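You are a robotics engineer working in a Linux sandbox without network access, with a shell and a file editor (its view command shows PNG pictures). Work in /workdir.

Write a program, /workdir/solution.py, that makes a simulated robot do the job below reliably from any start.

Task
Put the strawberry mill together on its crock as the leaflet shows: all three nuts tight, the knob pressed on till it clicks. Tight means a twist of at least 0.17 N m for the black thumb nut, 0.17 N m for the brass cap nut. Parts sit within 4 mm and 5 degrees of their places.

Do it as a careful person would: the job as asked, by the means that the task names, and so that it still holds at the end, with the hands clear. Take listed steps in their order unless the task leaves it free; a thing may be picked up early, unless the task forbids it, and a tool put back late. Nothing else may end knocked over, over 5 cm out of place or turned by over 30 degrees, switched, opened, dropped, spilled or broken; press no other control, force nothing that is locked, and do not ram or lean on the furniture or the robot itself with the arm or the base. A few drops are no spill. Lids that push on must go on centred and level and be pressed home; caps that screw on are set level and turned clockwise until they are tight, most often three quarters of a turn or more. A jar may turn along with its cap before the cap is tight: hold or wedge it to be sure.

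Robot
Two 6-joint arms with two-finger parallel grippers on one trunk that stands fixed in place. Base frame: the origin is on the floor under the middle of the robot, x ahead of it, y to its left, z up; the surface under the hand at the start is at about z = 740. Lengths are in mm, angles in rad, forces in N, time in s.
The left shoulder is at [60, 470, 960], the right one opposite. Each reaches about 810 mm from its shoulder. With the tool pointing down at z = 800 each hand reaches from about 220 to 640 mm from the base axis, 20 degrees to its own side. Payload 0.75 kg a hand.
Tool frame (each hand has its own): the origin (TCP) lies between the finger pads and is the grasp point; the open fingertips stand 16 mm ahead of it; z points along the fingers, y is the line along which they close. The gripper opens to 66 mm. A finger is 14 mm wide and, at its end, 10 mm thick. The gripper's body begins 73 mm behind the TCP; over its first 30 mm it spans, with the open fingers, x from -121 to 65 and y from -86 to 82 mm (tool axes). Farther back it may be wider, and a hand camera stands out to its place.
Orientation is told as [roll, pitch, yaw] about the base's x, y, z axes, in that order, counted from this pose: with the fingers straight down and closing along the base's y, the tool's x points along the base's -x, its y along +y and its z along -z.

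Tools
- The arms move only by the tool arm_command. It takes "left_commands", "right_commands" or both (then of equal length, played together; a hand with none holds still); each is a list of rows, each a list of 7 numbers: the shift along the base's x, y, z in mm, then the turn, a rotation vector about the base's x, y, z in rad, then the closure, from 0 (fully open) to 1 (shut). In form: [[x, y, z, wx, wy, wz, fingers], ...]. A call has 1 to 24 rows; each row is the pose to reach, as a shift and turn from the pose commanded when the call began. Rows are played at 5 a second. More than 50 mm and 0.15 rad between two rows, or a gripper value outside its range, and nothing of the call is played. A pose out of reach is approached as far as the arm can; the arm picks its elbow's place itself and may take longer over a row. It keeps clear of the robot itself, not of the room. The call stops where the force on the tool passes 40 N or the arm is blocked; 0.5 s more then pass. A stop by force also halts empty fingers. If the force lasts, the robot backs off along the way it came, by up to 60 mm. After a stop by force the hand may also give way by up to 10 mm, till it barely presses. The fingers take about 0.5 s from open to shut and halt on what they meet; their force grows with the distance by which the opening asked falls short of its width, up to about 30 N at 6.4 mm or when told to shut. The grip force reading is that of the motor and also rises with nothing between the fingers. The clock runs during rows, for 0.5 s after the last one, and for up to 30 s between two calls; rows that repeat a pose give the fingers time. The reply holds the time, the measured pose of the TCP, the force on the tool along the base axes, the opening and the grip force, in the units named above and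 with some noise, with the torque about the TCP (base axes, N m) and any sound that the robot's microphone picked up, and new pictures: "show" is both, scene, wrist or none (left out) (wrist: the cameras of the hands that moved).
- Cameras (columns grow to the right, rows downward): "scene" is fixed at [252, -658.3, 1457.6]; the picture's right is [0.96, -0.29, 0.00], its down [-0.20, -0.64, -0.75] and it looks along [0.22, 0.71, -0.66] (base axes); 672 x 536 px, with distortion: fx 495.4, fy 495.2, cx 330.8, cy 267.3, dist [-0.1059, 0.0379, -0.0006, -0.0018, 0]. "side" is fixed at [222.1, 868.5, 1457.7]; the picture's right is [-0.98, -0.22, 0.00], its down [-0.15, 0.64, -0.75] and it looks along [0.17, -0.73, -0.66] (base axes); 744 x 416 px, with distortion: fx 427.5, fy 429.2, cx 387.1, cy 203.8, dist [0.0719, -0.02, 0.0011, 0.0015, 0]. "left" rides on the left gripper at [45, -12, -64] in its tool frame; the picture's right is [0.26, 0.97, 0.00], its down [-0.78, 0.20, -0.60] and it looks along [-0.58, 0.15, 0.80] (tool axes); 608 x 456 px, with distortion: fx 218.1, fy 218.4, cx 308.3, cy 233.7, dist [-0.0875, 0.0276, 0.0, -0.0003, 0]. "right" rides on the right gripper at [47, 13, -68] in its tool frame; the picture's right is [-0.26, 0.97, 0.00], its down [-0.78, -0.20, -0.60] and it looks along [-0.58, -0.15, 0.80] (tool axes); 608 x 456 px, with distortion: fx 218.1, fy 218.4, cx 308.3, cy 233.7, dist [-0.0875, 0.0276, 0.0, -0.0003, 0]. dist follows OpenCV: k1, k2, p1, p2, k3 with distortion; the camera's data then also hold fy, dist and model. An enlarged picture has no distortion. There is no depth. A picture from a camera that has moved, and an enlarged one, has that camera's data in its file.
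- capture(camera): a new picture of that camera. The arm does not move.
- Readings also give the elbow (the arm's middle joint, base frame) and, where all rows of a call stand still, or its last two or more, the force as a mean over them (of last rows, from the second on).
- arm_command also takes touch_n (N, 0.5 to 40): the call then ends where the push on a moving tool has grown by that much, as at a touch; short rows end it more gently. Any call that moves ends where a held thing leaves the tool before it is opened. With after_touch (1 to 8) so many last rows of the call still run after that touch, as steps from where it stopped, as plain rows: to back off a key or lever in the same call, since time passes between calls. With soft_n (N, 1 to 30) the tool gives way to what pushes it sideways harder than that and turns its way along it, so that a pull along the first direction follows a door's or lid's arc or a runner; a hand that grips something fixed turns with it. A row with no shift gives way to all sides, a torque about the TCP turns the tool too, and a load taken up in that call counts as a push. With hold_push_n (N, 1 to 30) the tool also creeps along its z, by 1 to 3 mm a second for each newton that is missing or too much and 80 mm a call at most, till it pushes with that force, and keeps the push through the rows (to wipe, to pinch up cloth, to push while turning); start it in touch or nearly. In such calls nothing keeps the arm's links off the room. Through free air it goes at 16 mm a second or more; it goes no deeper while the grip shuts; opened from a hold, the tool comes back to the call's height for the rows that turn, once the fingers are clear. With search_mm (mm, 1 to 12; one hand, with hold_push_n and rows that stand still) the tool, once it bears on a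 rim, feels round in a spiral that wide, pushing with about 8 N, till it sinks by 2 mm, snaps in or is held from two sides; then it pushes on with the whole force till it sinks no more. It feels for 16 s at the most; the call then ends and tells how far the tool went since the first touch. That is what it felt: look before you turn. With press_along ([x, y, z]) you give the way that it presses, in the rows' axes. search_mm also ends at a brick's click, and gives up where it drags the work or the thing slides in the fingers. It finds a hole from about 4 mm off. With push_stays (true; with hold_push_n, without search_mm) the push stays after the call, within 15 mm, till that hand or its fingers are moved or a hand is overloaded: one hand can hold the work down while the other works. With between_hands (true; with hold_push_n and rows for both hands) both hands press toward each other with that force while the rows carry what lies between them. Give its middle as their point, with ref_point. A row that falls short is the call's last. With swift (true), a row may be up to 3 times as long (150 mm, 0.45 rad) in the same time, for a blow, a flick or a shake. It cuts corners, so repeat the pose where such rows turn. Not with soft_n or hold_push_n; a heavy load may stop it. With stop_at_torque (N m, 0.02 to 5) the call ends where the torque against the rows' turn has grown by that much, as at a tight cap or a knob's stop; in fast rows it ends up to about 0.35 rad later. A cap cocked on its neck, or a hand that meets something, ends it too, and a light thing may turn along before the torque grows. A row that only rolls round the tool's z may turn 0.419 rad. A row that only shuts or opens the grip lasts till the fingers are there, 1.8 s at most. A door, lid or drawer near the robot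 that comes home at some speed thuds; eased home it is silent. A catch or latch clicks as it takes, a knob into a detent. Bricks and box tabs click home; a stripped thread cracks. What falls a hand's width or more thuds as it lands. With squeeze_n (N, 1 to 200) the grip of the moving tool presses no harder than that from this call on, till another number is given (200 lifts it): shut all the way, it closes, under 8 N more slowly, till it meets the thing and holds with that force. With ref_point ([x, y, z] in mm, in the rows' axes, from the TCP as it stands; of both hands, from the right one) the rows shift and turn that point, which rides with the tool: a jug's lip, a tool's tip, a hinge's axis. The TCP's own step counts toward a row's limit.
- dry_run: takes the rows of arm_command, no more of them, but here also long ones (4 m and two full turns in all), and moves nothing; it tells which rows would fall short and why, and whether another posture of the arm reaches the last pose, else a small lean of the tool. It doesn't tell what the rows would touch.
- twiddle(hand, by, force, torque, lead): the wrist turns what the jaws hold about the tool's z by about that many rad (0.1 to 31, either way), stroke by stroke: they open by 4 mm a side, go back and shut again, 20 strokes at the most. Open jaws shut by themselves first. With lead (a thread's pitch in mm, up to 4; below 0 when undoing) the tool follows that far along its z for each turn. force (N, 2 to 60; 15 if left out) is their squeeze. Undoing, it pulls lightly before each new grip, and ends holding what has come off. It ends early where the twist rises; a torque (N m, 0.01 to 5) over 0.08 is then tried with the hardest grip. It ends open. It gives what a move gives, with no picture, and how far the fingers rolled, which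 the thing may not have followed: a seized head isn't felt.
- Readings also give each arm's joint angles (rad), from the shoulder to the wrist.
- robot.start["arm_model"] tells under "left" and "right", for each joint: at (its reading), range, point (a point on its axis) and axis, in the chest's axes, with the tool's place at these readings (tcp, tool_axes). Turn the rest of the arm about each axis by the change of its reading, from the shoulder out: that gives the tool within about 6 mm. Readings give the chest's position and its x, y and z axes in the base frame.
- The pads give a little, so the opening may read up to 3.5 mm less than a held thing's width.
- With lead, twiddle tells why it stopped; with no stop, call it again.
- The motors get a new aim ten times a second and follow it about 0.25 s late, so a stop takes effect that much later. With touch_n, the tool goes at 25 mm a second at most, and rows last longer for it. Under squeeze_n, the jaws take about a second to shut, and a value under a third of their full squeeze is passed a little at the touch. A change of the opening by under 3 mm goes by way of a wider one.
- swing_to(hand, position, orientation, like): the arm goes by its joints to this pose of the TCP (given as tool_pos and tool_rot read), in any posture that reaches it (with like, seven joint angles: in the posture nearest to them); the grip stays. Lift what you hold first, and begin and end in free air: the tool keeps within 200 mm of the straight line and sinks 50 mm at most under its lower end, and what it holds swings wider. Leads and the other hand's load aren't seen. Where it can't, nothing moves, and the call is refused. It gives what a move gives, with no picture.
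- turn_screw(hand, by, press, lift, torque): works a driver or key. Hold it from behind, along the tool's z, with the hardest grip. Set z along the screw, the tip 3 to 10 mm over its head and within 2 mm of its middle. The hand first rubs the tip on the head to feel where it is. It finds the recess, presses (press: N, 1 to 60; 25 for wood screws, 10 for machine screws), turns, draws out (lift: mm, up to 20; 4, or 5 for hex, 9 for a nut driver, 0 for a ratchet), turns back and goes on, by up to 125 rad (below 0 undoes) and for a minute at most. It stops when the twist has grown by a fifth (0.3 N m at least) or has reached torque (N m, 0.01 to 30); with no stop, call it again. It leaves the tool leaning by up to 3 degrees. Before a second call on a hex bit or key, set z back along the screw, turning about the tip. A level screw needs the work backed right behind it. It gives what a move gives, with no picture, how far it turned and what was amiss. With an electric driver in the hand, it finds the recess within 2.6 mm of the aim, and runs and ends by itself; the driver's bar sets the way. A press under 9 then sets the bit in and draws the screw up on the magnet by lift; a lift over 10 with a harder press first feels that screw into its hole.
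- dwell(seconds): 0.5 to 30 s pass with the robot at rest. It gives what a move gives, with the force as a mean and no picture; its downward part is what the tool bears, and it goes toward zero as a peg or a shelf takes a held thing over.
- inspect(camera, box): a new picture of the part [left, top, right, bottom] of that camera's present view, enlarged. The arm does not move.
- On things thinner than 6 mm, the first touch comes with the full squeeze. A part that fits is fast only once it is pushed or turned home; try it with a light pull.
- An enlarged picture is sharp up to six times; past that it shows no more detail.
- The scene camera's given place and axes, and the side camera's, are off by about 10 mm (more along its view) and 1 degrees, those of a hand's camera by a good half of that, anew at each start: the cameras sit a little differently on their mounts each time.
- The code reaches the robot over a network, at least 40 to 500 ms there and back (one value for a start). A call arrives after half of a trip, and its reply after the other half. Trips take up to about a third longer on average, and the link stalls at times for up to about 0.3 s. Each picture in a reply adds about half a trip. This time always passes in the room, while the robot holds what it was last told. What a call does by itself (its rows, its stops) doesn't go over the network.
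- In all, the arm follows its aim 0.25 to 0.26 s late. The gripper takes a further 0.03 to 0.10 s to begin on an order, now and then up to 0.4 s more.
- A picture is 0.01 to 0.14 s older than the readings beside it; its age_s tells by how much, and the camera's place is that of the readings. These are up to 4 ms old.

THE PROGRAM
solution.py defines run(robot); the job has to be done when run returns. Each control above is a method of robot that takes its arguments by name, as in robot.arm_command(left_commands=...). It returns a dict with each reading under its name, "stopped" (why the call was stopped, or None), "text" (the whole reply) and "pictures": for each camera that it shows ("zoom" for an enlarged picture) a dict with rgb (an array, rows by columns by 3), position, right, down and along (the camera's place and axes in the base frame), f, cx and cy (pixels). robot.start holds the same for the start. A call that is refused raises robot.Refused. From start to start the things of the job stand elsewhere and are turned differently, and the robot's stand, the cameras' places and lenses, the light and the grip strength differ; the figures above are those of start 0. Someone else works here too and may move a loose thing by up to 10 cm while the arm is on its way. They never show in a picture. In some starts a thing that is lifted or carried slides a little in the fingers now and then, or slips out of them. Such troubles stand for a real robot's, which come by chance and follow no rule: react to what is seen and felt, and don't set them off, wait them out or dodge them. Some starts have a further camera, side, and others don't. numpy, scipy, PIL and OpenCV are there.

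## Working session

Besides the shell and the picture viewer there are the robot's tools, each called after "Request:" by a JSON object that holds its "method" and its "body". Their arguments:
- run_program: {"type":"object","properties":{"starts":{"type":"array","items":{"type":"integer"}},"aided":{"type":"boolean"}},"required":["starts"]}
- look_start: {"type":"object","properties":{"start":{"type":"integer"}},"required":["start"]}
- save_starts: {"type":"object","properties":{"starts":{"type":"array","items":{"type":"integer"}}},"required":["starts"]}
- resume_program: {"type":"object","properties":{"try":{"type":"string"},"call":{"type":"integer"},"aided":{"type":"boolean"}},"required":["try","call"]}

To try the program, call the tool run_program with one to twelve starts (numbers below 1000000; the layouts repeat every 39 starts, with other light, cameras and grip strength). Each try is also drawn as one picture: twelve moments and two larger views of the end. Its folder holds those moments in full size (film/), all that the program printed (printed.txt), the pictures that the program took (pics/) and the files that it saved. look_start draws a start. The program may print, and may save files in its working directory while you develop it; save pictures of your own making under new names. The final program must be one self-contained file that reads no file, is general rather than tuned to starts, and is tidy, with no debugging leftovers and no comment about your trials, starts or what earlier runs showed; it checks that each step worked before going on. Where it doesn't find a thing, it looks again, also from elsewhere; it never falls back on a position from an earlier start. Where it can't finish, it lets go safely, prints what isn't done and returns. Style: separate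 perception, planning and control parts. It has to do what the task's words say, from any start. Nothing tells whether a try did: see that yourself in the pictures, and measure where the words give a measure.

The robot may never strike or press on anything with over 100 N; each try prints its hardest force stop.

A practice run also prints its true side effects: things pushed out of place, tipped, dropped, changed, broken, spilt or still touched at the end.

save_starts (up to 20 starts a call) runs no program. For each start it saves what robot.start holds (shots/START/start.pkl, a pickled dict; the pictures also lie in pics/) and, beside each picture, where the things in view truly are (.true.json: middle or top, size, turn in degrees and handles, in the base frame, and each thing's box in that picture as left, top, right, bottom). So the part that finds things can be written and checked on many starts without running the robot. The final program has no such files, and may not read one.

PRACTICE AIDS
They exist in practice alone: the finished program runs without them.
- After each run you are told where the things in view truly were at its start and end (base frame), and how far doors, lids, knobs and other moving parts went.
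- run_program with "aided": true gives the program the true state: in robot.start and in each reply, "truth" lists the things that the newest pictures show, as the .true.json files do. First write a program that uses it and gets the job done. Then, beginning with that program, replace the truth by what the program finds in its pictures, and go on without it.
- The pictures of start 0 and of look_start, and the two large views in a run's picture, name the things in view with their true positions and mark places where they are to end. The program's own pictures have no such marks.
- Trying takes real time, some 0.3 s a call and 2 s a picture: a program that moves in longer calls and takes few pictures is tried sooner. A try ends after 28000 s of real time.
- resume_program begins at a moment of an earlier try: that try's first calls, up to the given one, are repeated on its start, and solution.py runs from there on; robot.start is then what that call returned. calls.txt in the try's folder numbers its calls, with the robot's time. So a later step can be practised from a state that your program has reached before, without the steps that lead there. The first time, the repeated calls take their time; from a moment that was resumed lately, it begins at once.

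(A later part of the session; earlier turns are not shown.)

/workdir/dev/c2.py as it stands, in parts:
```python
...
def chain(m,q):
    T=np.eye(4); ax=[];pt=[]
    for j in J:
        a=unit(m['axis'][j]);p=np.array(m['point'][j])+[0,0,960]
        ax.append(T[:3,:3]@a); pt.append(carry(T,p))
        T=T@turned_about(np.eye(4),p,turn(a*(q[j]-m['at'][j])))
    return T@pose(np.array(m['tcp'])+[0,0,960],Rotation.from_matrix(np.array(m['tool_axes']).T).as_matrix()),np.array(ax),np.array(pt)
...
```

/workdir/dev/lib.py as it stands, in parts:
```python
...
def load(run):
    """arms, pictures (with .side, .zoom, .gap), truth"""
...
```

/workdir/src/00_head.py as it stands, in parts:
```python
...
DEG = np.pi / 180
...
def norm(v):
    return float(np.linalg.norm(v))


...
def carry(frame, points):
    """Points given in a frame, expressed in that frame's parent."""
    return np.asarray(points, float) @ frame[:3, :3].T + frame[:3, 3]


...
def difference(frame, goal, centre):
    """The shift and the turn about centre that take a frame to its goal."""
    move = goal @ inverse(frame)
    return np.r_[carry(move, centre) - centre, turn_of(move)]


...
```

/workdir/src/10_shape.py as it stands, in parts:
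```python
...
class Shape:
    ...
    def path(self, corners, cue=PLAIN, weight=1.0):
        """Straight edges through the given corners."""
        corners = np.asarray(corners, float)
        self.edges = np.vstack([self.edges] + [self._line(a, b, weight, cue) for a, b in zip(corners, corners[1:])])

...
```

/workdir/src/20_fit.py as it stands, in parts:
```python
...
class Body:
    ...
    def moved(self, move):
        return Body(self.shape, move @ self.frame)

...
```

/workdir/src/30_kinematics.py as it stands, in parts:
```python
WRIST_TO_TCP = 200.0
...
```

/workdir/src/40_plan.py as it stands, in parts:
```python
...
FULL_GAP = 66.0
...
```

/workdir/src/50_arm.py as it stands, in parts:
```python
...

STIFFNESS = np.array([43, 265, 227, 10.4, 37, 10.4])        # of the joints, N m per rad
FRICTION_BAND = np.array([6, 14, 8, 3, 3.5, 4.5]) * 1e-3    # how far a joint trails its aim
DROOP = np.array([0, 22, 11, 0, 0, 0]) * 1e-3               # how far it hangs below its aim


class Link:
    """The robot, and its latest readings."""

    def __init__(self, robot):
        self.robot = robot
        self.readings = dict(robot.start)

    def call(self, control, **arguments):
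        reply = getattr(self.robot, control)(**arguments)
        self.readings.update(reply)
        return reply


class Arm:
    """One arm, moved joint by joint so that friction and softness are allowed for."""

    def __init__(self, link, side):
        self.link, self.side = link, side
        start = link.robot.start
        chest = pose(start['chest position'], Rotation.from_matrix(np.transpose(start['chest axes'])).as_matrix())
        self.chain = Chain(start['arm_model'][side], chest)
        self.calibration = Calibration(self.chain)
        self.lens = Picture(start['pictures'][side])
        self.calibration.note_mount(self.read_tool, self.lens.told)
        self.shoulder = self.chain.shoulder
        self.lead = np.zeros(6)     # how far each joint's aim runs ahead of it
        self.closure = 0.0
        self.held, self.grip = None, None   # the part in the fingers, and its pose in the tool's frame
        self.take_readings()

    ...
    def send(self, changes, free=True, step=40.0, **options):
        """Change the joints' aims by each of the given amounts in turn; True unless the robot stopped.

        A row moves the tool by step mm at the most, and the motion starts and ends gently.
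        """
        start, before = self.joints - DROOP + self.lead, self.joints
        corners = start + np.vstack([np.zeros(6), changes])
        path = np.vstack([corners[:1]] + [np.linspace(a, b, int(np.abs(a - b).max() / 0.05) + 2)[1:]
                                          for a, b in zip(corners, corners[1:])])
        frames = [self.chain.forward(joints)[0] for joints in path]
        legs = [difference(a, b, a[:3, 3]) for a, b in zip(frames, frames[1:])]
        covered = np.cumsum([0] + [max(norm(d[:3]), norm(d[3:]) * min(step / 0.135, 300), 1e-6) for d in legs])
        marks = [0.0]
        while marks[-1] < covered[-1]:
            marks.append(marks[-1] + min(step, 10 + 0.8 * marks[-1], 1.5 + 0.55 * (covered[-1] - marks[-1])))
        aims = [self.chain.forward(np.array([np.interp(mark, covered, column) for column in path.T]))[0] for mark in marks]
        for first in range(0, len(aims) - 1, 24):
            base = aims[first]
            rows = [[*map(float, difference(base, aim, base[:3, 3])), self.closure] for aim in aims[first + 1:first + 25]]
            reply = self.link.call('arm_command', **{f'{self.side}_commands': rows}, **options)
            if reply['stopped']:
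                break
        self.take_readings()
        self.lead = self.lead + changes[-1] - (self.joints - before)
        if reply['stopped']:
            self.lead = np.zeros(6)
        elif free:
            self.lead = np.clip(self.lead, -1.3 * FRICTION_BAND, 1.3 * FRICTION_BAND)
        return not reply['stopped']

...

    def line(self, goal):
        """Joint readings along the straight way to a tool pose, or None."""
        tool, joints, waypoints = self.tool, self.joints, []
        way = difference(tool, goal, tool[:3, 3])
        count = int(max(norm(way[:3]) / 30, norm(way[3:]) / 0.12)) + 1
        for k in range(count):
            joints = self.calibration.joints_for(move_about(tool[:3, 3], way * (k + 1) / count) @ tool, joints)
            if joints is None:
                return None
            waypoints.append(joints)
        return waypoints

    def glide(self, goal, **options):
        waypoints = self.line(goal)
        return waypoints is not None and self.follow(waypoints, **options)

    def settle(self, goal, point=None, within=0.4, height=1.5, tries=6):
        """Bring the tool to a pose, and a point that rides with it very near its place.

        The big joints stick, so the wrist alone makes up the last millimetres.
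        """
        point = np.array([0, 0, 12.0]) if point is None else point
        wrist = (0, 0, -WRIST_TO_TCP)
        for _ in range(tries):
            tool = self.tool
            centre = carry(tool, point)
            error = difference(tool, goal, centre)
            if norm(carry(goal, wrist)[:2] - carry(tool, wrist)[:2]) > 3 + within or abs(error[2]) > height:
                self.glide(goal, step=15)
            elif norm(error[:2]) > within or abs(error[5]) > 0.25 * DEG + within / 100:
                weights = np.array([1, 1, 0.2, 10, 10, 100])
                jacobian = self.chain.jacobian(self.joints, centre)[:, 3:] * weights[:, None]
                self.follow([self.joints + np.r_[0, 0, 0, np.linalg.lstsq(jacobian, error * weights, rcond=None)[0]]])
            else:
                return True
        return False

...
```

```bash
cd /workdir; cat dev/harness.py dev/e1.py dev/lib.py dev/build.sh dev/m.py dev/truth.py; ls runs view
```

```text
import pickle, traceback, os, sys, time
np.set_printoptions(linewidth=200,suppress=True,precision=2)
NAMES={'stoneware crock':'crock','mill hopper':'hopper','sieve disc':'sieve','mill paddle':'paddle','red bridge bar':'bar','mill crank':'crank','black thumb nut':'nut','brass cap nut':'cap','red crank knob':'knob','yellow hopper tray':'left tray','yellow crank tray':'right tray','mill leaflet':'leaflet'}
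SIX=np.array([1,1,1,57.3,57.3,57.3])
def true_frame(t):
    F=standing(t['centre'][0],t['centre'][1],t['foot_top_z'][0],t['yaw']*DEG)
    if 'tray' in t['name']: return F@standing(0,0,0,np.pi/2)
    if 'leaflet' in t['name']: return F@standing(0,0,0,np.pi/2)@pose([-96,0,0])
    return F@pose([-26.7,0,0]) if t['name']=='mill crank' else F
LOG=open('log.txt','w')
def log(*a): print(f'[{REC.count()}]',*[(round(x,2) if isinstance(x,float) else x) for x in a],file=LOG,flush=True)
class Recorder:
    def __init__(s,robot,offset=0):
        s._r=robot; s.start=robot.start; s.Refused=robot.Refused; s.log=[('start',{},s._strip(robot.start))]; s.offset=offset; s.truth=robot.start.get('truth',[])
    def count(s): return s.offset+len(s.log)-1
    def _strip(s,r):
        r=dict(r); r['pictures']={k:{a:b for a,b in p.items() if a!='rgb'} for k,p in r.get('pictures',{}).items()}
        return r
    def __getattr__(s,name):
        def f(**k):
            r=getattr(s._r,name)(**k); s.log.append((name,k,s._strip(r)))
            if r.get('truth'): s.truth=r['truth']
            if r.get('stopped'): log('STOPPED',name,r['stopped'])
            for l in r['text'].split('\n'):
                if 'sound' in l or 'heard' in l: log('SOUND',l)
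            return r
        return f
    def save(s): pickle.dump(s.log,open('rec.pkl','wb'))
def overlay(pic,bodies=(),blockers=(),text=''):
    im=(255*(pic.rgb[:,:,::-1]/255.)**0.75).astype(np.uint8)
    if len(bodies):
        P=visible_edges(pic,bodies,blockers,300)[:,:3]
        for u,v in np.round(pic.project(P)).astype(int): im[min(v,im.shape[0]-1),max(u-1,0):u+1]=(0,255,0)
    cv2.putText(im,text,(3,14),0,.5,(0,0,0),3); cv2.putText(im,text,(3,14),0,.5,(255,255,255),1)
    return im
def shape_name(shape):
    return next((n for n,s in SHAPES.items() if s is shape),None) or ('finger',next(k for k,s in FINGERS.items() if s is shape))
_locate=locate
def locate(picture,bodies,blockers,doubt,**k):
    t=time.process_time(); fit=_locate(picture,bodies,blockers,doubt,**k); names='+'.join(shape_name(b.shape) for b in bodies)
    d=difference(np.eye(4),fit.move,bodies[0].middle)*SIX
    log('locate',names,fit.score,fit.count,d.round(1),time.process_time()-t)
    tag=f'fit{REC.count():04d}_{names}'
    while os.path.exists(tag+'.jpg'): tag+='_'
    cv2.imwrite(tag+'.jpg',overlay(picture,[b.moved(fit.move) for b in bodies],blockers,f'{REC.count()} {names} {fit.score:.2f} {fit.count}'),[1,92])
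    pickle.dump(dict(pic={k:v for k,v in vars(picture).items() if k not in('_tones','rgb')},png=cv2.imencode('.png',picture.rgb)[1].tobytes(),bodies=[(shape_name(b.shape),b.frame) for b in bodies],blockers=[(shape_name(b.shape),b.frame) for b in blockers],doubt=vars(doubt),move=fit.move,score=fit.score),open(tag+'.pkl','wb'))
    return fit
def snapshot(job,tag):
    plain=lambda o,skip:{k:v for k,v in vars(o).items() if k not in skip}
    pickle.dump(dict(call=REC.count(),start=FIRST,readings={k:v for k,v in job.link.readings.items() if k!='pictures'},
        job=plain(job,('link','left','right','arms','world','planner')),
        world=plain(job.world,('things',)),things={n:b.frame for n,b in job.world.things.items()},
        arms=[(plain(a,('link','chain','calibration','lens')),plain(a.calibration,('chain',))) for a in job.arms]),open(f'ck_{tag}.pkl','wb'))
    log('checkpoint',tag)
def begin(robot,cls,resume=None):
    global REC,FIRST
    if resume is None:
        REC=Recorder(robot); FIRST={k:v for k,v in robot.start.items() if k!='pictures'}; FIRST['pictures']={k:{**p,'rgb':np.zeros_like(p['rgb'][:,:,:1])} for k,p in robot.start['pictures'].items() if k in('left','right')}
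        return cls(REC)
    ck=pickle.load(open(f'/workdir/runs/{resume[0]}/ck_{resume[1]}.pkl','rb')); FIRST=ck['start']
    REC=Recorder(robot,ck['call']); now=robot.start; REC.start=FIRST; job=cls(REC)
    job.link.readings.update(ck['readings']); job.link.readings.update(now)
    vars(job).update(ck['job']); vars(job.world).update(ck['world'])
    for n,F in ck['things'].items(): job.world.put(n,F)
    for a,(d,c) in zip(job.arms,ck['arms']): vars(a).update(d); vars(a.calibration).update(c); a.take_readings()
    return job
def truths(name=None):
    return [(NAMES[t['name']],t['centre'],t.get('yaw'),t.get('tilt'),t.get('foot_top_z')) for t in REC.truth if t['name'] in NAMES and (name is None or NAMES[t['name']] in name)]
def side_shot(camera='scene',point=None,half=60):
    """a zoomed picture from a fixed camera, for the developer's eyes"""
    d=json.load(open(f'/workdir/start0/pics/000_{camera}.json')); d['rgb']=np.zeros((9,9,3)); px=Picture(d).project(np.array(point,float))
    r=REC.inspect(camera=camera,box=[int(px[0]-half),int(px[1]-half*.75),int(px[0]+half),int(px[1]+half*.75)])
    cv2.imwrite(f'fit{REC.count():04d}_{camera}.jpg',overlay(Picture(r['pictures']['zoom']),text=str(REC.count())))
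import json
def run(robot):
    try: main(robot)
    except Exception: print(traceback.format_exc()[-700:]); log(traceback.format_exc())
    finally: REC.save()


def truth_world(job):
    nuts=0
    for t in json.load(open('/workdir/shots/0/pics/000_scene.true.json'))['things']+[dict(name='mill leaflet',centre=[779,7,873],yaw=-91,foot_top_z=[740,1005],size=1)]:
        if t['name'] in NAMES and 'size' in t:
            n=NAMES[t['name']]
            if n=='nut': n=['nut','second nut'][nuts]; nuts+=1
            job.world.put(n,true_frame(t))
def calibrate(job):
    W=job.world; S=[]; H=dict(crock=740,hopper=744,bar=756); first={n:W.frame(n) for n in H}
    for A in job.arms: job.park(A)
    for A in job.arms:
        sg=1 if A.side=='right' else -1; pics=[]
        for r,az,lean in((420,3,10),(560,8,20),(420,30,10),(580,38,22),(430,55,10)):
            az=sg*az*DEG; job.travel(A,pose(np.r_[(A.shoulder+r*heading(az))[:2],1010],pointing(az,lean*DEG))); pics.append(A.photograph())
        log(find_mount(A.calibration,pics,A.gap),A.calibration.errors[12:18])
        anchor='hopper' if sg<0 else 'bar'; n=0
        for name,dist,lean,sway,roll in((anchor,170,10,0,0),(anchor,150,30,0,0),(anchor,130,15,15,80),(anchor,130,15,-15,-80),(anchor,110,15,0,150),('crock',130,15,0,0),('crock',110,25,0,-sg*70)):
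            G=job.planner.viewpoint(A,W.things[name].middle,dist,lean*DEG,sway*DEG,roll*DEG)
            if G is None: log('no view',name,lean,sway,roll); continue
            job.travel(A,G); log('arrive',(difference(A.tool,G,G[:3,3])*SIX).round(1))
            fit=job.sight(A,[W.things[name]],Doubt(45,20,7*DEG,9*DEG) if n<3 else Doubt(20,10,3*DEG,4*DEG)); n+=1
            s=Sighting(A.calibration,fit.picture,name,fit.move@W.frame(name),fit); S.append(s)
            for k,F in adjust(S,H).items(): W.put(k,F)
        job.park(A)
    log('misfits',[round(s.misfit) for s in S])
    for n in H: log(n,difference(first[n],W.frame(n),first[n][:3,3])*SIX)
def main(robot):
    job=begin(robot,Workshop); truth_world(job); calibrate(job); snapshot(job,'cal')
    W=job.world; A=job.left
    best=min(((job.planner.station(A,'crock',W.frame('crock'),g),g) for g in grasps_of('crock')),key=lambda x:x[0].cost+x[1].cost if x[0] else 1e9)
    st,g=best; log(st.cost,st.opening,g.lean/DEG,st.tool)
    A.set_gap(st.opening); job.travel(A,st.above); log('arrive',(difference(A.tool,st.above,st.above[:3,3])*SIX).round(1))
    fit=job.sight(A,[W.things['crock']],Doubt(10,5,1.5*DEG,3*DEG)); F=fit.move@W.frame('crock'); G=F@g.tool
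    A.glide(G,step=20); log('glide',(difference(A.tool,G,G[:3,3])*SIX).round(1)); log(A.settle(G,within=1)); log('settle',(difference(A.tool,G,G[:3,3])*SIX).round(1))
    A.set_gap(0); log('gap',A.gap,A.reading('finger_force'),A.reading('contact_force')); snapshot(job,'grip')
    side_shot('side',F[:3,3]+[0,0,90],50)
    T0=A.tool
    for dz in(3,6,10,14,18):
        A.send([A.calibration.joints_for(shifted(T0,dz*UP),A.joints)-A.calibration.joints_for(T0,A.joints)-(A.calibration.joints_for(shifted(T0,(dz-3)*UP),A.joints)-A.calibration.joints_for(T0,A.joints))],free=False) if 0 else None
    # tow
    goal=standing(440,150,F[2,3],yaw_of(F)-20*DEG)@inverse(F)@T0
    way=difference(T0,goal,T0[:3,3])
    for k in range(1,7):
        G=move_about(T0[:3,3],way*k/6)@T0
        q=A.calibration.joints_for(G,A.joints); A.send([q-A.joints],free=False,step=10)
        log(k,(difference(A.tool,G,G[:3,3])*SIX).round(1),'lead',A.lead*1000,A.reading('contact_force'),A.gap)
    for k in range(3):
        q=A.calibration.joints_for(G,A.joints); A.send([q-A.joints],free=False,step=10)
        log(k,(difference(A.tool,G,G[:3,3])*SIX).round(1),'lead',A.lead*1000,A.reading('contact_force'),A.gap)
    side_shot('side',[440,150,830],50); log(truths('crock'))
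    A.ease(); log('eased',(difference(A.tool,G,G[:3,3])*SIX).round(1),A.lead*1000)
    A.set_gap(62); log('open',(difference(A.tool,G,G[:3,3])*SIX).round(1),A.lead*1000)
    W.put('crock',G@inverse(T0)@F); A.glide(A.tool@pose([0,0,-50]),step=20)
    fit=job.sight(A,[W.things['crock']],Doubt(20,5,1.5*DEG,12*DEG)); F=fit.move@W.frame('crock'); W.put('crock',standing(*F[:2,3],740,yaw_of(F))); log(F,truths('crock'))
    job.park(A); snapshot(job,'towed')
import glob,pickle,json,sys,time
exec(''.join(open(f).read() for f in sorted(glob.glob('/workdir/src/*.py'))))
np.set_printoptions(linewidth=200,suppress=True,precision=2)
def tile(ims,cols,out='/workdir/view/a.png'):
    h=max(i.shape[0] for i in ims);w=max(i.shape[1] for i in ims)
    W=np.zeros((h*((len(ims)+cols-1)//cols),w*cols,3),np.uint8)
    for k,i in enumerate(ims): W[(k//cols)*h:(k//cols)*h+i.shape[0],(k%cols)*w:(k%cols)*w+i.shape[1]]=i
    cv2.imwrite(out,W)
def draw(pic,bodies=(),blockers=(),sc=1,col=(0,255,0),im=None,text=None):
    if im is None:
        im=(255*(pic.rgb[:,:,::-1]/255.)**0.75).astype(np.uint8)
        if sc!=1: im=cv2.resize(im,None,fx=sc,fy=sc,interpolation=cv2.INTER_CUBIC if sc>1 else cv2.INTER_AREA)
    if len(bodies):
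        P=visible_edges(pic,bodies,blockers,500)[:,:3]
        for u,v in np.round((pic.project(P)+0.5)*sc-0.5).astype(int): im[min(v,im.shape[0]-1),max(u-1,0):u+1]=col
    if text: cv2.putText(im,text,(3,14),0,.5,(0,0,0),3); cv2.putText(im,text,(3,14),0,.5,(255,255,255),1)
    return im
def unpack(r):
    r=dict(r); r['pictures']={k:{**{a:b for a,b in p.items() if a!='png'},'rgb':cv2.imdecode(np.frombuffer(p['png'],np.uint8),1)} for k,p in r['pictures'].items()}
    return r
NAMES={'stoneware crock':'crock','mill hopper':'hopper','sieve disc':'sieve','mill paddle':'paddle','red bridge bar':'bar','mill crank':'crank','black thumb nut':'nut','brass cap nut':'cap','red crank knob':'knob','yellow hopper tray':'tray','yellow crank tray':'tray','mill leaflet':'leaflet'}
def true_frame(t):
    F=standing(t['centre'][0],t['centre'][1],t['foot_top_z'][0],t['yaw']*DEG)
    return F@pose([-26.7,0,0]) if t['name']=='mill crank' else F
def load(run):
    """arms, pictures (with .side, .zoom, .gap), truth"""
    log=pickle.load(open(f'/workdir/runs/{run}/rec.pkl','rb'))
    class R: start=unpack(log[0][2])
    link=Link(R); arms={s:Arm(link,s) for s in('left','right')}; pics=[]; T={}
    for n,(name,k,r) in enumerate(log):
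        for t in r.get('truth',[]):
            if t['name'] in NAMES: T[(t['name'],tuple(t['centre']))]=t
        if name in('capture','inspect') and k['camera'] in arms:
            rr=unpack(r); setattr(R,name,staticmethod(lambda rr=rr,**_:rr)); p=arms[k['camera']].photograph(np.zeros((2,3)) if name=='inspect' else None)
            p.side=k['camera']; p.zoom=name=='inspect'; p.gap=arms[p.side].gap; p.call=n; pics.append(p)
        else: link.readings.update(r)
    return arms,pics,[(NAMES[t['name']],true_frame(t),t) for t in T.values()]
def shape_named(n): return FINGERS[n[1]] if isinstance(n,tuple) else SHAPES[n]
def loadfit(f):
    d=pickle.load(open(f,'rb')); p=Picture.__new__(Picture); vars(p).update(d['pic']); p._tones={}
    p.rgb=cv2.imdecode(np.frombuffer(d['png'],np.uint8),1); d['p']=p; d['file']=f
    d['B']=[Body(shape_named(n),F) for n,F in d['bodies']]; d['K']=[Body(shape_named(n),F) for n,F in d['blockers']]; d['D']=Doubt(**d['doubt'])
    return d
def ortho(pic,F,xs,ys,z,sc=8):
    g=np.stack(np.meshgrid(np.arange(xs[0],xs[1],1/sc),np.arange(ys[1],ys[0],-1/sc),[z]),-1)[:,:,0]
    im=pic.sample(pic.rgb,pic.project(carry(F,g)))[:,:,::-1].astype(float); lo,hi=np.percentile(im,(2,99.5)); im=np.clip((im-lo)/(hi-lo)*255,0,255).astype(np.uint8).copy()
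    for x in range(int(np.ceil(xs[0]/10))*10,int(xs[1]),10):
        for y in range(int(np.ceil(ys[0]/10))*10,int(ys[1]),10): cv2.circle(im,(int((x-xs[0])*sc),int((ys[1]-y)*sc)),1,(0,0,255),-1)
        cv2.putText(im,str(x),(int((x-xs[0])*sc)-8,10),0,.35,(255,0,0))
    for y in range(int(np.ceil(ys[0]/10))*10,int(ys[1]),10): cv2.putText(im,str(y),(0,int((ys[1]-y)*sc)+3),0,.35,(255,0,0))
    return im
from scipy.optimize import least_squares
_g=open('/workdir/dev/geo.py').read(); exec(_g[_g.index('def fitparams'):_g.index('def tru(')])
#!/bin/bash
# build.sh [dev driver ...]
cd /workdir; cat src/*.py "$@" > solution.py; python -m py_compile solution.py && wc -l solution.py
#!/usr/bin/env python
# m.py run [first call] [last call] [cols] [scale]: montage of the fit overlays
import sys,glob,cv2,numpy as np,re
run=glob.glob('/workdir/runs/'+sys.argv[1]+'*')[0]; a=sys.argv[2:]+[None]*4
lo,hi,cols,sc=int(a[0] or 0),int(a[1] or 9999),int(a[2] or 4),float(a[3] or .75)
ims=[cv2.resize(cv2.imread(f),None,fx=sc,fy=sc,interpolation=cv2.INTER_AREA) for f in sorted(glob.glob(run+'/fit*.jpg')) if lo<=int(re.search(r'fit(\d+)',f)[1])<=hi]
h=int(456*sc);w=int(608*sc);cols=min(cols,len(ims))
W=np.zeros((h*((len(ims)+cols-1)//cols),w*cols,3),np.uint8)
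for k,i in enumerate(ims):
    f=min(1,h/i.shape[0],w/i.shape[1]); i=cv2.resize(i,(int(i.shape[1]*f),int(i.shape[0]*f)),interpolation=cv2.INTER_AREA)
    W[(k//cols)*h:(k//cols)*h+i.shape[0],(k%cols)*w:(k%cols)*w+i.shape[1]]=i
cv2.imwrite('/workdir/view/a.png',W); print(len(ims),W.shape)
import json,glob,pickle
import numpy as np
def things(s):
    T={}
    for f in sorted(glob.glob(f'/workdir/shots/{s}/pics/*.true.json')):
        for t in json.load(open(f))['things']:
            if 'size' in t: T[(t['name'],tuple(t['centre']))]=t
    return list(T.values())
runs:
003_start0
004_start0
005_start0
006_start0
007_start0
007_start5
008_start0
008_start1
008_start10
008_start12
008_start14
008_start16
008_start2
008_start23
008_start3
008_start5
008_start7
008_start9
009_start0
010_start0
011_start1
012_start1

view:
a.png
b.png
m0.png
m1.png
```

View /workdir/start0/pics/000_scene.png

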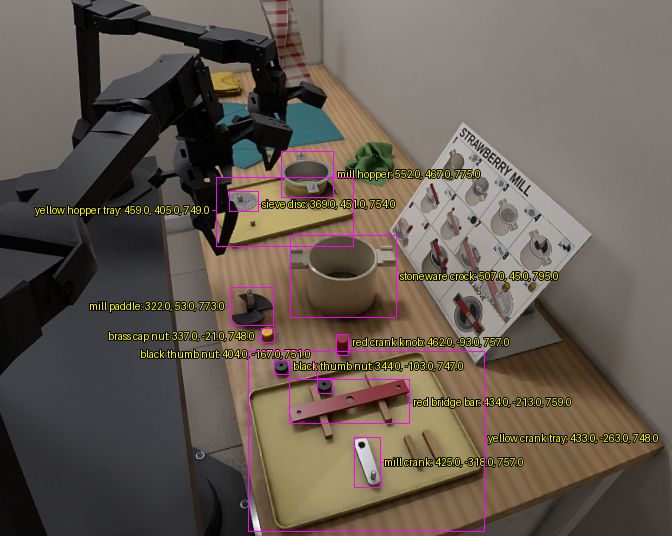

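```bash
cd /workdir; ls runs/009_start0 runs/009_start0/pics | head -80; cat runs/009_start0/log.txt | cut -c1-220; cat dev/plan.py; python - <<'E'
import json
for t in json.load(open('/workdir/shots/0/pics/000_scene.true.json'))['things']: print(t)
E
```

```text
runs/009_start0:
calls.txt
ck_cal.pkl
ck_grip.pkl
ck_towed.pkl
film
film.png
fit0014_hopper.jpg
fit0014_hopper.pkl
fit0016_hopper.jpg
fit0016_hopper.pkl
fit0018_hopper.jpg
fit0018_hopper.pkl
fit0021_hopper.jpg
fit0021_hopper.pkl
fit0024_hopper.jpg
fit0024_hopper.pkl
fit0027_crock.jpg
fit0027_crock.pkl
fit0029_crock.jpg
fit0029_crock.pkl
fit0042_bar.jpg
fit0042_bar.pkl
fit0044_bar.jpg
fit0044_bar.pkl
fit0046_bar.jpg
fit0046_bar.pkl
fit0049_bar.jpg
fit0049_bar.pkl
fit0052_bar.jpg
fit0052_bar.pkl
fit0054_crock.jpg
fit0054_crock.pkl
fit0056_crock.jpg
fit0056_crock.pkl
fit0060_crock.jpg
fit0060_crock.pkl
fit0068_side.jpg
fit0078_side.jpg
fit0082_crock.jpg
fit0082_crock.pkl
log.txt
pics
printed.txt
rec.pkl
solution.py

runs/009_start0/pics:
000_left.json
000_left.png
000_right.json
000_right.png
000_scene.json
000_scene.png
000_side.json
000_side.png
005_left.json
005_left.png
008_left.json
008_left.png
010_left.json
010_left.png
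013_left.json
013_left.png
015_left.json
015_left.png
018_zoom.json
018_zoom.png
020_zoom.json
020_zoom.png
023_zoom.json
023_zoom.png
027_zoom.json
027_zoom.png
031_zoom.json
031_zoom.png
035_zoom.json
035_zoom.png
038_zoom.json
038_zoom.png
[12] True [ 12.05  -3.63 -11.9   -0.    -0.    -0.  ]
[13] arrive [-0.   0.9  4.  -0.2 -0.5  0.3]
[14] locate hopper 0.77 400 [ 7.5 -1.5  1.7 -0.8 -2.3  1.3] 1.18
[15] arrive [-1.8 -0.  -2.6 -0.2  0.1  0. ]
[16] locate hopper 0.72 400 [ 0.4 -0.2  0.3 -0.4  0.1 -0.1] 1.29
[17] arrive [-0.2  0.6  3.1  0.4  0.   0.3]
[18] locate hopper 0.74 400 [-0.8  2.4  0.2  0.2  0.2 -0. ] 1.07
[20] arrive [ 1.4 -0.4  2.4 -0.3  0.2 -0.1]
[21] locate hopper 0.69 400 [-0.9 -0.1 -0.8  0.2 -0.1 -0. ] 0.46
[23] arrive [-0.6  0.8 -2.3  0.3  0.4  0.6]
[24] locate hopper 0.81 400 [-0.8  0.3 -0.1 -0.  -0.2 -0. ] 0.3
[26] arrive [-0.8  1.1  1.5  0.1 -0.5 -0.5]
[27] locate crock 0.73 400 [-3.5  2.6  3.9  0.1  0.3 -0.2] 0.43
[28] arrive [-1.3  0.6  0.5  0.1  0.3  0.3]
[29] locate crock 0.66 400 [ 0.1  0.1  0.3  0.1  0.1 -3.3] 0.28
[40] True [ 0.   -5.06 -0.35 -0.   -0.    0.01]
[41] arrive [-2.1 -1.6  1.4 -0.1  0.3 -0.3]
[42] locate bar 0.64 400 [-1.8 14.7  3.7  8.   0.4 -6.3] 0.9
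[43] arrive [-1.9 -1.2 -5.4 -0.4  0.9 -0. ]
[44] locate bar 0.63 400 [-0.3  2.  -1.1  0.6  0.3  0.1] 0.6
[45] arrive [ 1.1 -1.2  2.3  0.2 -0.1 -0.2]
[46] locate bar 0.47 400 [-6.  -9.3 12.3  5.5  0.9  0.7] 0.58
[48] arrive [ 2.  -2.4 -0.5 -1.1  0.3 -0.4]
[49] locate bar 0.68 400 [ 0.3 -0.3  0.9 -0.1  0.1  0.2] 0.25
[51] arrive [ 2.2  1.9  2.6 -0.8  0.1 -0.5]
[52] locate bar 0.79 400 [-0.3  0.7  0.1  1.8  0.3  0.2] 0.16
[53] arrive [ 0.8  3.2  2.7  0.6 -0.3  0.2]
[54] locate crock 0.72 400 [  9.7 -14.7   5.1   0.8  -0.2  -1.3] 0.32
[55] arrive [-1.5  0.1 -1.8  0.4  0.3  0. ]
[56] locate crock 0.73 400 [-0.7 -0.4  0.2  0.2  0.6  0.8] 0.41
[57] misfits [1, 1, 1, 1, 2, 3, 163, 4, 2, 246, 1, 3, 4, 7]
[57] crock [-3.25 -2.18  1.82  0.    0.   -0.47]
[57] hopper [-3.88 -1.47 -1.08  0.    0.   -0.24]
[57] bar [-3.71 -0.94 -0.66  0.    0.   -0.29]
[57] checkpoint cal
[57] 0.08 62.8 0.0 [[ -0.96   0.27   0.   418.46]
 [  0.27   0.96   0.    66.43]
 [  0.     0.    -1.   846.82]
 [  0.     0.     0.     1.  ]]
[59] arrive [-0.9  0.2  1.4 -0.1 -0.1 -0. ]
[60] locate crock 0.54 400 [-0.  -0.7  0.2 -0.1  0.2  1.4] 0.22
[61] glide [-0.4  1.2  0.3 -0.  -0.3  0.4]
[66] True
[66] settle [-0.5  0.1  0.8  0.3 -0.2  0. ]
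[67] gap 44.0 30.1 [ 2.9 -4.4 -0.8]
[67] checkpoint grip
[69] 1 [ 1.8  6.6 -0.6  0.5  0.3  0.6] lead [-12.39 -20.08   4.52  -2.78   2.88   2.19] [ 10.6 -14.3   0.3] 44.0
[70] 2 [ 0.9  3.2 -0.7  0.   0.1  0.7] lead [-18.23 -23.72  13.64  -2.59  -1.31   7.75] [  7.7 -10.7  -1.2] 44.0
[71] 3 [-0.2 -0.9 -0.3  0.   0.1 -0.3] lead [-17.03 -20.26   8.78  -1.16   2.74   2.52] [  9.9 -12.4  -0.7] 43.8
[72] 4 [-1.5 -2.3 -0.7 -0.1  0.  -0.3] lead [-11.52 -17.72   7.12   0.44   1.73   2.75] [  9.1 -10.7  -2.1] 43.8
[73] 5 [-1.4  0.4 -0.4 -0.   0.   0.1] lead [-10.16 -20.83  13.83   0.86  -1.96   4.73] [  9.1 -10.3  -0.2] 43.8
[74] 6 [ 1.6  0.1 -0.3  0.1  0.1 -0. ] lead [-13.22 -15.61   6.44   1.6    3.27   0.59] [  8.4 -11.   -0.2] 43.8
[75] 0 [ 1.3 -0.7 -0.2  0.2  0.1  0.2] lead [-13.25  -9.7   -2.54  -0.44   9.5    5.17] [ 3.6 -6.7 -0.7] 43.8
[76] 1 [ 1.7 -1.3 -1.1 -0.1 -0.1  0.2] lead [-13.42  -2.94  -9.09  -0.71   7.24   8.33] [-2.3  0.9 -1.6] 43.8
[77] 2 [ 1.3 -1.3 -2.1 -0.2 -0.1 -0.1] lead [-14.01   3.39 -11.19   1.37  -1.18   5.53] [-6.4  4.3 -4.5] 43.8
[78] [('crock', [441.0, 155.0, 796.0], 146.0, 1, [739.0, 854.0])]
[79] eased [ 1.2 -1.1 -2.2 -0.3 -0.2  0. ] [-3.73  2.49 -2.89  1.21 -3.2   3.62]
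[80] open [ 1.1 -1.  -2.3 -0.3 -0.2 -0.2] [-3.71  1.81 -1.35  1.14 -4.99  0.64]
[82] locate crock 0.63 400 [-2.7  1.7 -0.1 -0.   0.1  0.9] 0.34
[82] [[ -0.84  -0.55   0.   437.09]
 [  0.55  -0.84   0.   151.64]
 [  0.     0.     1.   741.98]
 [  0.     0.     0.     1.  ]] [('crock', [441.0, 155.0, 795.0], 146.0, 0, [740.0, 851.0])]
[83] checkpoint towed
import sys; sys.path.insert(0,'/workdir/dev')
from truth import *
import cv2
col={'stoneware crock':(200,220,230),'mill hopper':(130,130,130),'sieve disc':(170,170,170),'mill paddle':(30,30,30),'red bridge bar':(0,0,220),'mill crank':(255,120,0),'black thumb nut':(0,0,0),'brass cap nut':(0,160,255),'red crank knob':(200,0,200),'yellow hopper tray':(120,230,230),'yellow crank tray':(120,230,230),'mill leaflet':(0,200,0)}
sc=0.36
tiles=[]
for s in range(28):
    im=np.full((int(640*sc),int(1400*sc),3),255,np.uint8)
    P=lambda x,y:(int((750-y)*sc),int((820-x)*sc))
    for sy in (470,-470): cv2.circle(im,P(60,sy),int(590*sc),(0,180,0),1)
    for t in sorted(things(s),key=lambda t:'tray' not in t['name']):
        x,y,z=t['centre'];a=np.radians(t.get('yaw',0));L,W,_=t['size']
        if t['name'] not in col: print(t['name']); continue
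        if t['name'] in('stoneware crock','mill hopper'):
            cv2.circle(im,P(x,y),int(68*sc),col[t['name']],-1); W=36
        if abs(L-W)<1: cv2.circle(im,P(x,y),int(L/2*sc),col[t['name']],-1); continue
        pts=[P(x+u*L/2*np.cos(a)-v*W/2*np.sin(a),y+u*L/2*np.sin(a)+v*W/2*np.cos(a)) for u,v in((1,1),(1,-1),(-1,-1),(-1,1))]
        cv2.fillPoly(im,[np.array(pts)],col[t['name']])
    cv2.putText(im,str(s),(5,20),0,0.7,(0,0,0),2); cv2.rectangle(im,(0,0),(im.shape[1]-1,im.shape[0]-1),(0,0,0))
    tiles.append(im)
cv2.imwrite('/workdir/view/a.png',np.vstack([np.hstack(tiles[i:i+4]) for i in range(0,28,4)]))
{'name': 'stoneware crock', 'centre': [507.0, 45.0, 795.0], 'size': [204.0, 138.0, 111.0], 'yaw': 165.0, 'tilt': 0, 'foot_top_z': [740.0, 851.0], 'box': [290, 235, 396, 317]}
{'name': 'mill hopper', 'centre': [552.0, 467.0, 775.0], 'size': [200.0, 136.0, 63.0], 'yaw': -95.0, 'tilt': 0, 'foot_top_z': [744.0, 807.0], 'box': [281, 151, 333, 197]}
{'name': 'sieve disc', 'centre': [369.0, 451.0, 754.0], 'size': [88.0, 88.0, 21.0], 'yaw': 96.0, 'tilt': 0, 'foot_top_z': [744.0, 765.0], 'box': [229, 191, 258, 211]}
{'name': 'mill paddle', 'centre': [322.0, 53.0, 773.0], 'size': [84.0, 84.0, 67.0], 'yaw': -3.0, 'tilt': 0, 'foot_top_z': [740.0, 807.0], 'box': [231, 287, 273, 325]}
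{'name': 'red bridge bar', 'centre': [434.0, -213.0, 759.0], 'size': [200.0, 26.0, 6.0], 'yaw': -1.0, 'tilt': 0, 'foot_top_z': [756.0, 762.0], 'box': [289, 379, 409, 423]}
{'name': 'mill crank', 'centre': [425.0, -318.0, 757.0], 'size': [75.0, 24.0, 26.0], 'yaw': -93.0, 'tilt': 0, 'foot_top_z': [744.0, 770.0], 'box': [354, 437, 380, 487]}
{'name': 'black thumb nut', 'centre': [344.0, -103.0, 747.0], 'size': [25.0, 25.0, 14.0], 'yaw': -62.0, 'tilt': 0, 'foot_top_z': [740.0, 754.0], 'box': [274, 360, 289, 374]}
{'name': 'black thumb nut', 'centre': [404.0, -167.0, 751.0], 'size': [25.0, 25.0, 14.0], 'yaw': 153.0, 'tilt': 0, 'foot_top_z': [744.0, 758.0], 'box': [317, 378, 332, 393]}
{'name': 'brass cap nut', 'centre': [337.0, -21.0, 748.0], 'size': [23.0, 23.0, 17.0], 'yaw': 6.0, 'tilt': 0, 'foot_top_z': [740.0, 757.0], 'box': [261, 328, 274, 342]}
{'name': 'red crank knob', 'centre': [462.0, -93.0, 757.0], 'size': [22.0, 22.0, 34.0], 'yaw': -96.0, 'tilt': 0, 'foot_top_z': [740.0, 774.0], 'box': [336, 334, 348, 355]}
{'name': 'yellow hopper tray', 'centre': [459.0, 405.0, 749.0], 'size': [240.0, 320.0, 18.0], 'yaw': -84.0, 'tilt': 0, 'foot_top_z': [740.0, 758.0], 'box': [216, 177, 353, 246]}
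{'name': 'yellow crank tray', 'centre': [433.0, -263.0, 748.0], 'size': [240.0, 320.0, 16.0], 'yaw': -91.0, 'tilt': 0, 'foot_top_z': [740.0, 756.0], 'box': [248, 351, 484, 531]}
```

```bash
cd /workdir; python - <<'E'
import re
p='src/50_arm.py'; s=open(p).read()
a=s.index('STIFFNESS ='); b=s.index('class Link')
s=s[:a]+'''STIFFNESS = np.array([43, 265, 227, 10.4, 37, 10.4])        # of the joints, N m per rad
DROOP = np.array([0, 22, 11, 0, 0, 0]) * 1e-3               # how far each joint hangs below its aim
LEAST_STEP = np.array([0.3, 1.5, 1.5, 0.6, 0.3, 0.8]) * 1e-3


class Friction:
    """How far each joint's aim must lead for it to move, learnt by a Kalman filter as the arm moves."""
    SCATTER = np.array([0.8, 3, 4, 1, 4, 1]) * 1e-3

    def __init__(self):
        self.band = np.array([4.5, 13, 5, 2.5, 1.5, 4.5]) * 1e-3
        self.lead = np.zeros(6)
        self.doubt = np.array([np.diag([0.01, band / 3]) ** 2 for band in self.band])

    def forget(self):
        self.lead = np.zeros(6)
        self.doubt[:, 0, 0] += 0.02 ** 2

    def learn(self, last_leg, travel):
        """Take in a move through free air."""
        self.doubt[:, 0, 0] += (0.1 * self.SCATTER + 8 * travel * self.SCATTER) ** 2
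        self.doubt[:, 1, 1] += (0.02 * self.band) ** 2
        for k in range(6):
            slid = abs(last_leg[k]) > 1.5 * self.SCATTER[k]
            if slid or abs(self.lead[k]) > self.band[k]:
                way = np.array([1, np.sign(last_leg[k] if slid else self.lead[k])])
                gain = self.doubt[k] @ way / (way @ self.doubt[k] @ way + self.SCATTER[k] ** 2)
                offset, wider = gain * (self.lead[k] - way[1] * self.band[k])
                self.lead[k] -= offset
                self.band[k] = max(self.band[k] + wider, 0.0)
                self.doubt[k] -= np.outer(gain, way @ self.doubt[k])


'''+s[b:]
s=s.replace("        self.lead = np.zeros(6)     # how far each joint's aim runs ahead of it\n","        self.friction = Friction()\n")
s=s.replace("start, before = self.joints - DROOP + self.lead, self.joints","start, before = self.joints - DROOP + self.friction.lead, self.joints")
a=s.index("        self.lead = self.lead + changes[-1]"); b=s.index("    def line(self")
s=s[:a]+'''        moved = self.joints - before
        self.friction.lead = self.friction.lead + changes[-1] - moved
        if reply['stopped']:
            self.friction.forget()
        elif free:
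            self.friction.learn(moved if len(changes) == 1 else moved - changes[-2] + np.sign(moved) * self.friction.band,
                                np.abs(moved[:5]).max())
        return not reply['stopped']

    def follow(self, waypoints, force=None, **options):
        """Go through some joint readings, with the aims leading by the friction's band and by a force at the end."""
        changes, last = [], self.joints
        for joints in waypoints:
            effort = np.zeros(6) if force is None or joints is not waypoints[-1] else self.lead_for(force)
            way = joints - last + effort
            lead = np.sign(way) * self.friction.band * (np.abs(way) > LEAST_STEP)
            changes.append(joints - self.joints + effort + lead - self.friction.lead)
            last = joints
        return self.send(changes, **options)

'''+s[b:]
a=s.index("    def settle(self"); 
s=s[:a]+'''    def settle(self, goal, point=(0, 0, 12.0), within=0.4, height=1.5, tries=8):
        """Bring the tool to a pose, and a point that rides with it very near its place.

        The big joints stick, so the wrist alone makes up the last millimetres.
        """
        wrist = (0, 0, -WRIST_TO_TCP)
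        for _ in range(tries):
            tool = self.tool
            centre = carry(tool, point)
            error = difference(tool, goal, centre)
            if norm(carry(goal, wrist)[:2] - carry(tool, wrist)[:2]) > 2.5 + within or abs(error[2]) > height:
                self.glide(goal, step=15)
            elif norm(error[:2]) > within or abs(error[5]) > 0.2 * DEG + within / 100:
                weights = np.array([1, 1, 0.2, 10, 10, 100])
                jacobian = self.chain.jacobian(self.joints, centre)[:, 3:] * weights[:, None]
                self.follow([self.joints + np.r_[0, 0, 0, np.linalg.lstsq(jacobian, error * weights, rcond=None)[0]]])
            else:
                return True
        return False

    def lead_for(self, force):
        """How far the aims must run ahead of the joints for the tool to push with a force."""
        return self.chain.jacobian(self.joints, self.tool[:3, 3])[:3].T @ force / 1000 / STIFFNESS

    def ease(self):
        """Stop pushing on whatever the tool touches."""
        return self.follow([self.joints], free=False, step=10)

    def set_gap(self, gap, **options):
        self.closure = float(np.clip(1 - gap / FULL_GAP, 0, 1))
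        self.send([np.zeros(6)], free=False, **options)
'''
open(p,'w').write(s)
E
sed -n 75,135p src/50_arm.py; python - <<'E'
import json
for s in range(0,28,3):
    d=json.load(open(f'/workdir/shots/{s}/pics/000_scene.json')); import os
    print(s,d['position'],[round(x,2) for x in d['along']],d['f'],os.path.exists(f'/workdir/shots/{s}/pics/000_side.json'))
E
```

```text
        return pose(self.reading('tool_pos'), Rotation.from_euler('xyz', self.reading('tool_rot')).as_matrix() @ FINGERS_DOWN)

    @property
    def tool(self):
        return self.calibration.tool(self.joints)

    @property
    def gap(self):
        return float(self.reading('finger_gap'))

    def take_readings(self, read_tool=None):
        coarse = self.reading('joint angles')[self.chain.used]
        exact = self.chain.solve(self.read_tool if read_tool is None else read_tool, coarse)
        self.joints = coarse if exact is None else exact

    def photograph(self, points=None):
        """A picture from the hand's camera, enlarged to some points if they are given."""
        if points is None:
            picture = Picture(self.link.call('capture', camera=self.side)['pictures'][self.side])
        else:
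            self.lens.frame = self.tool @ self.calibration.mount
            size = np.array([self.lens.width, self.lens.height])
            pixels = np.clip(self.lens.project(points), 0, size)
            half = np.maximum(np.ptp(pixels, axis=0) / 2 + 6, size / 12)
            middle = np.clip((pixels.min(0) + pixels.max(0)) / 2, size / 12, size - size / 12)
            box = [int(v) for v in np.r_[np.maximum(middle - half, 0), np.minimum(middle + half, size)]]
            picture = Picture(self.link.call('inspect', camera=self.side, box=box)['pictures']['zoom'])
        self.calibration.note_mount(self.read_tool, picture.told)
        self.take_readings(picture.told @ inverse(self.calibration.told_mount))
        picture.joints, picture.frame = self.joints, self.tool @ self.calibration.mount
        return picture

    def send(self, changes, free=True, step=40.0, **options):
        """Change the joints' aims by each of the given amounts in turn; True unless the robot stopped.

        A row moves the tool by step mm at the most, and the motion starts and ends gently.
        """
        start, before = self.joints - DROOP + self.friction.lead, self.joints
        corners = start + np.vstack([np.zeros(6), changes])
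        path = np.vstack([corners[:1]] + [np.linspace(a, b, int(np.abs(a - b).max() / 0.05) + 2)[1:]
                                          for a, b in zip(corners, corners[1:])])
        frames = [self.chain.forward(joints)[0] for joints in path]
        legs = [difference(a, b, a[:3, 3]) for a, b in zip(frames, frames[1:])]
        covered = np.cumsum([0] + [max(norm(d[:3]), norm(d[3:]) * min(step / 0.135, 300), 1e-6) for d in legs])
        marks = [0.0]
        while marks[-1] < covered[-1]:
            marks.append(marks[-1] + min(step, 10 + 0.8 * marks[-1], 1.5 + 0.55 * (covered[-1] - marks[-1])))
        aims = [self.chain.forward(np.array([np.interp(mark, covered, column) for column in path.T]))[0] for mark in marks]
        for first in range(0, len(aims) - 1, 24):
            base = aims[first]
            rows = [[*map(float, difference(base, aim, base[:3, 3])), self.closure] for aim in aims[first + 1:first + 25]]
            reply = self.link.call('arm_command', **{f'{self.side}_commands': rows}, **options)
            if reply['stopped']:
                break
        self.take_readings()
        moved = self.joints - before
        self.friction.lead = self.friction.lead + changes[-1] - moved
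        if reply['stopped']:
            self.friction.forget()
        elif free:
            self.friction.learn(moved if len(changes) == 1 else moved - changes[-2] + np.sign(moved) * self.friction.band,
0 [252.0, -658.3, 1457.6] [0.22, 0.71, -0.66] 495.4 True
3 [662.5, 815.4, 1960.8] [-0.25, -0.55, -0.8] 637.4 True
6 [84.3, -978.5, 1682.5] [0.28, 0.72, -0.64] 655.4 True
9 [586.5, -776.9, 1438.7] [-0.16, 0.75, -0.65] 469.1 True
12 [-201.5, -498.1, 1461.6] [0.57, 0.52, -0.64] 641.9 True
15 [739.2, -861.5, 1834.0] [-0.25, 0.61, -0.75] 606.0 True
18 [514.5, 729.7, 1573.9] [-0.21, -0.56, -0.8] 535.2 True
21 [245.9, 721.2, 1662.6] [0.14, -0.53, -0.83] 491.3 True
24 [872.1, 589.6, 1599.4] [-0.42, -0.53, -0.74] 507.5 True
27 [195.2, 703.2, 1516.1] [0.18, -0.64, -0.75] 571.4 True
```

```bash
cd /workdir; python dev/plan.py
```

```text
(no output)
```

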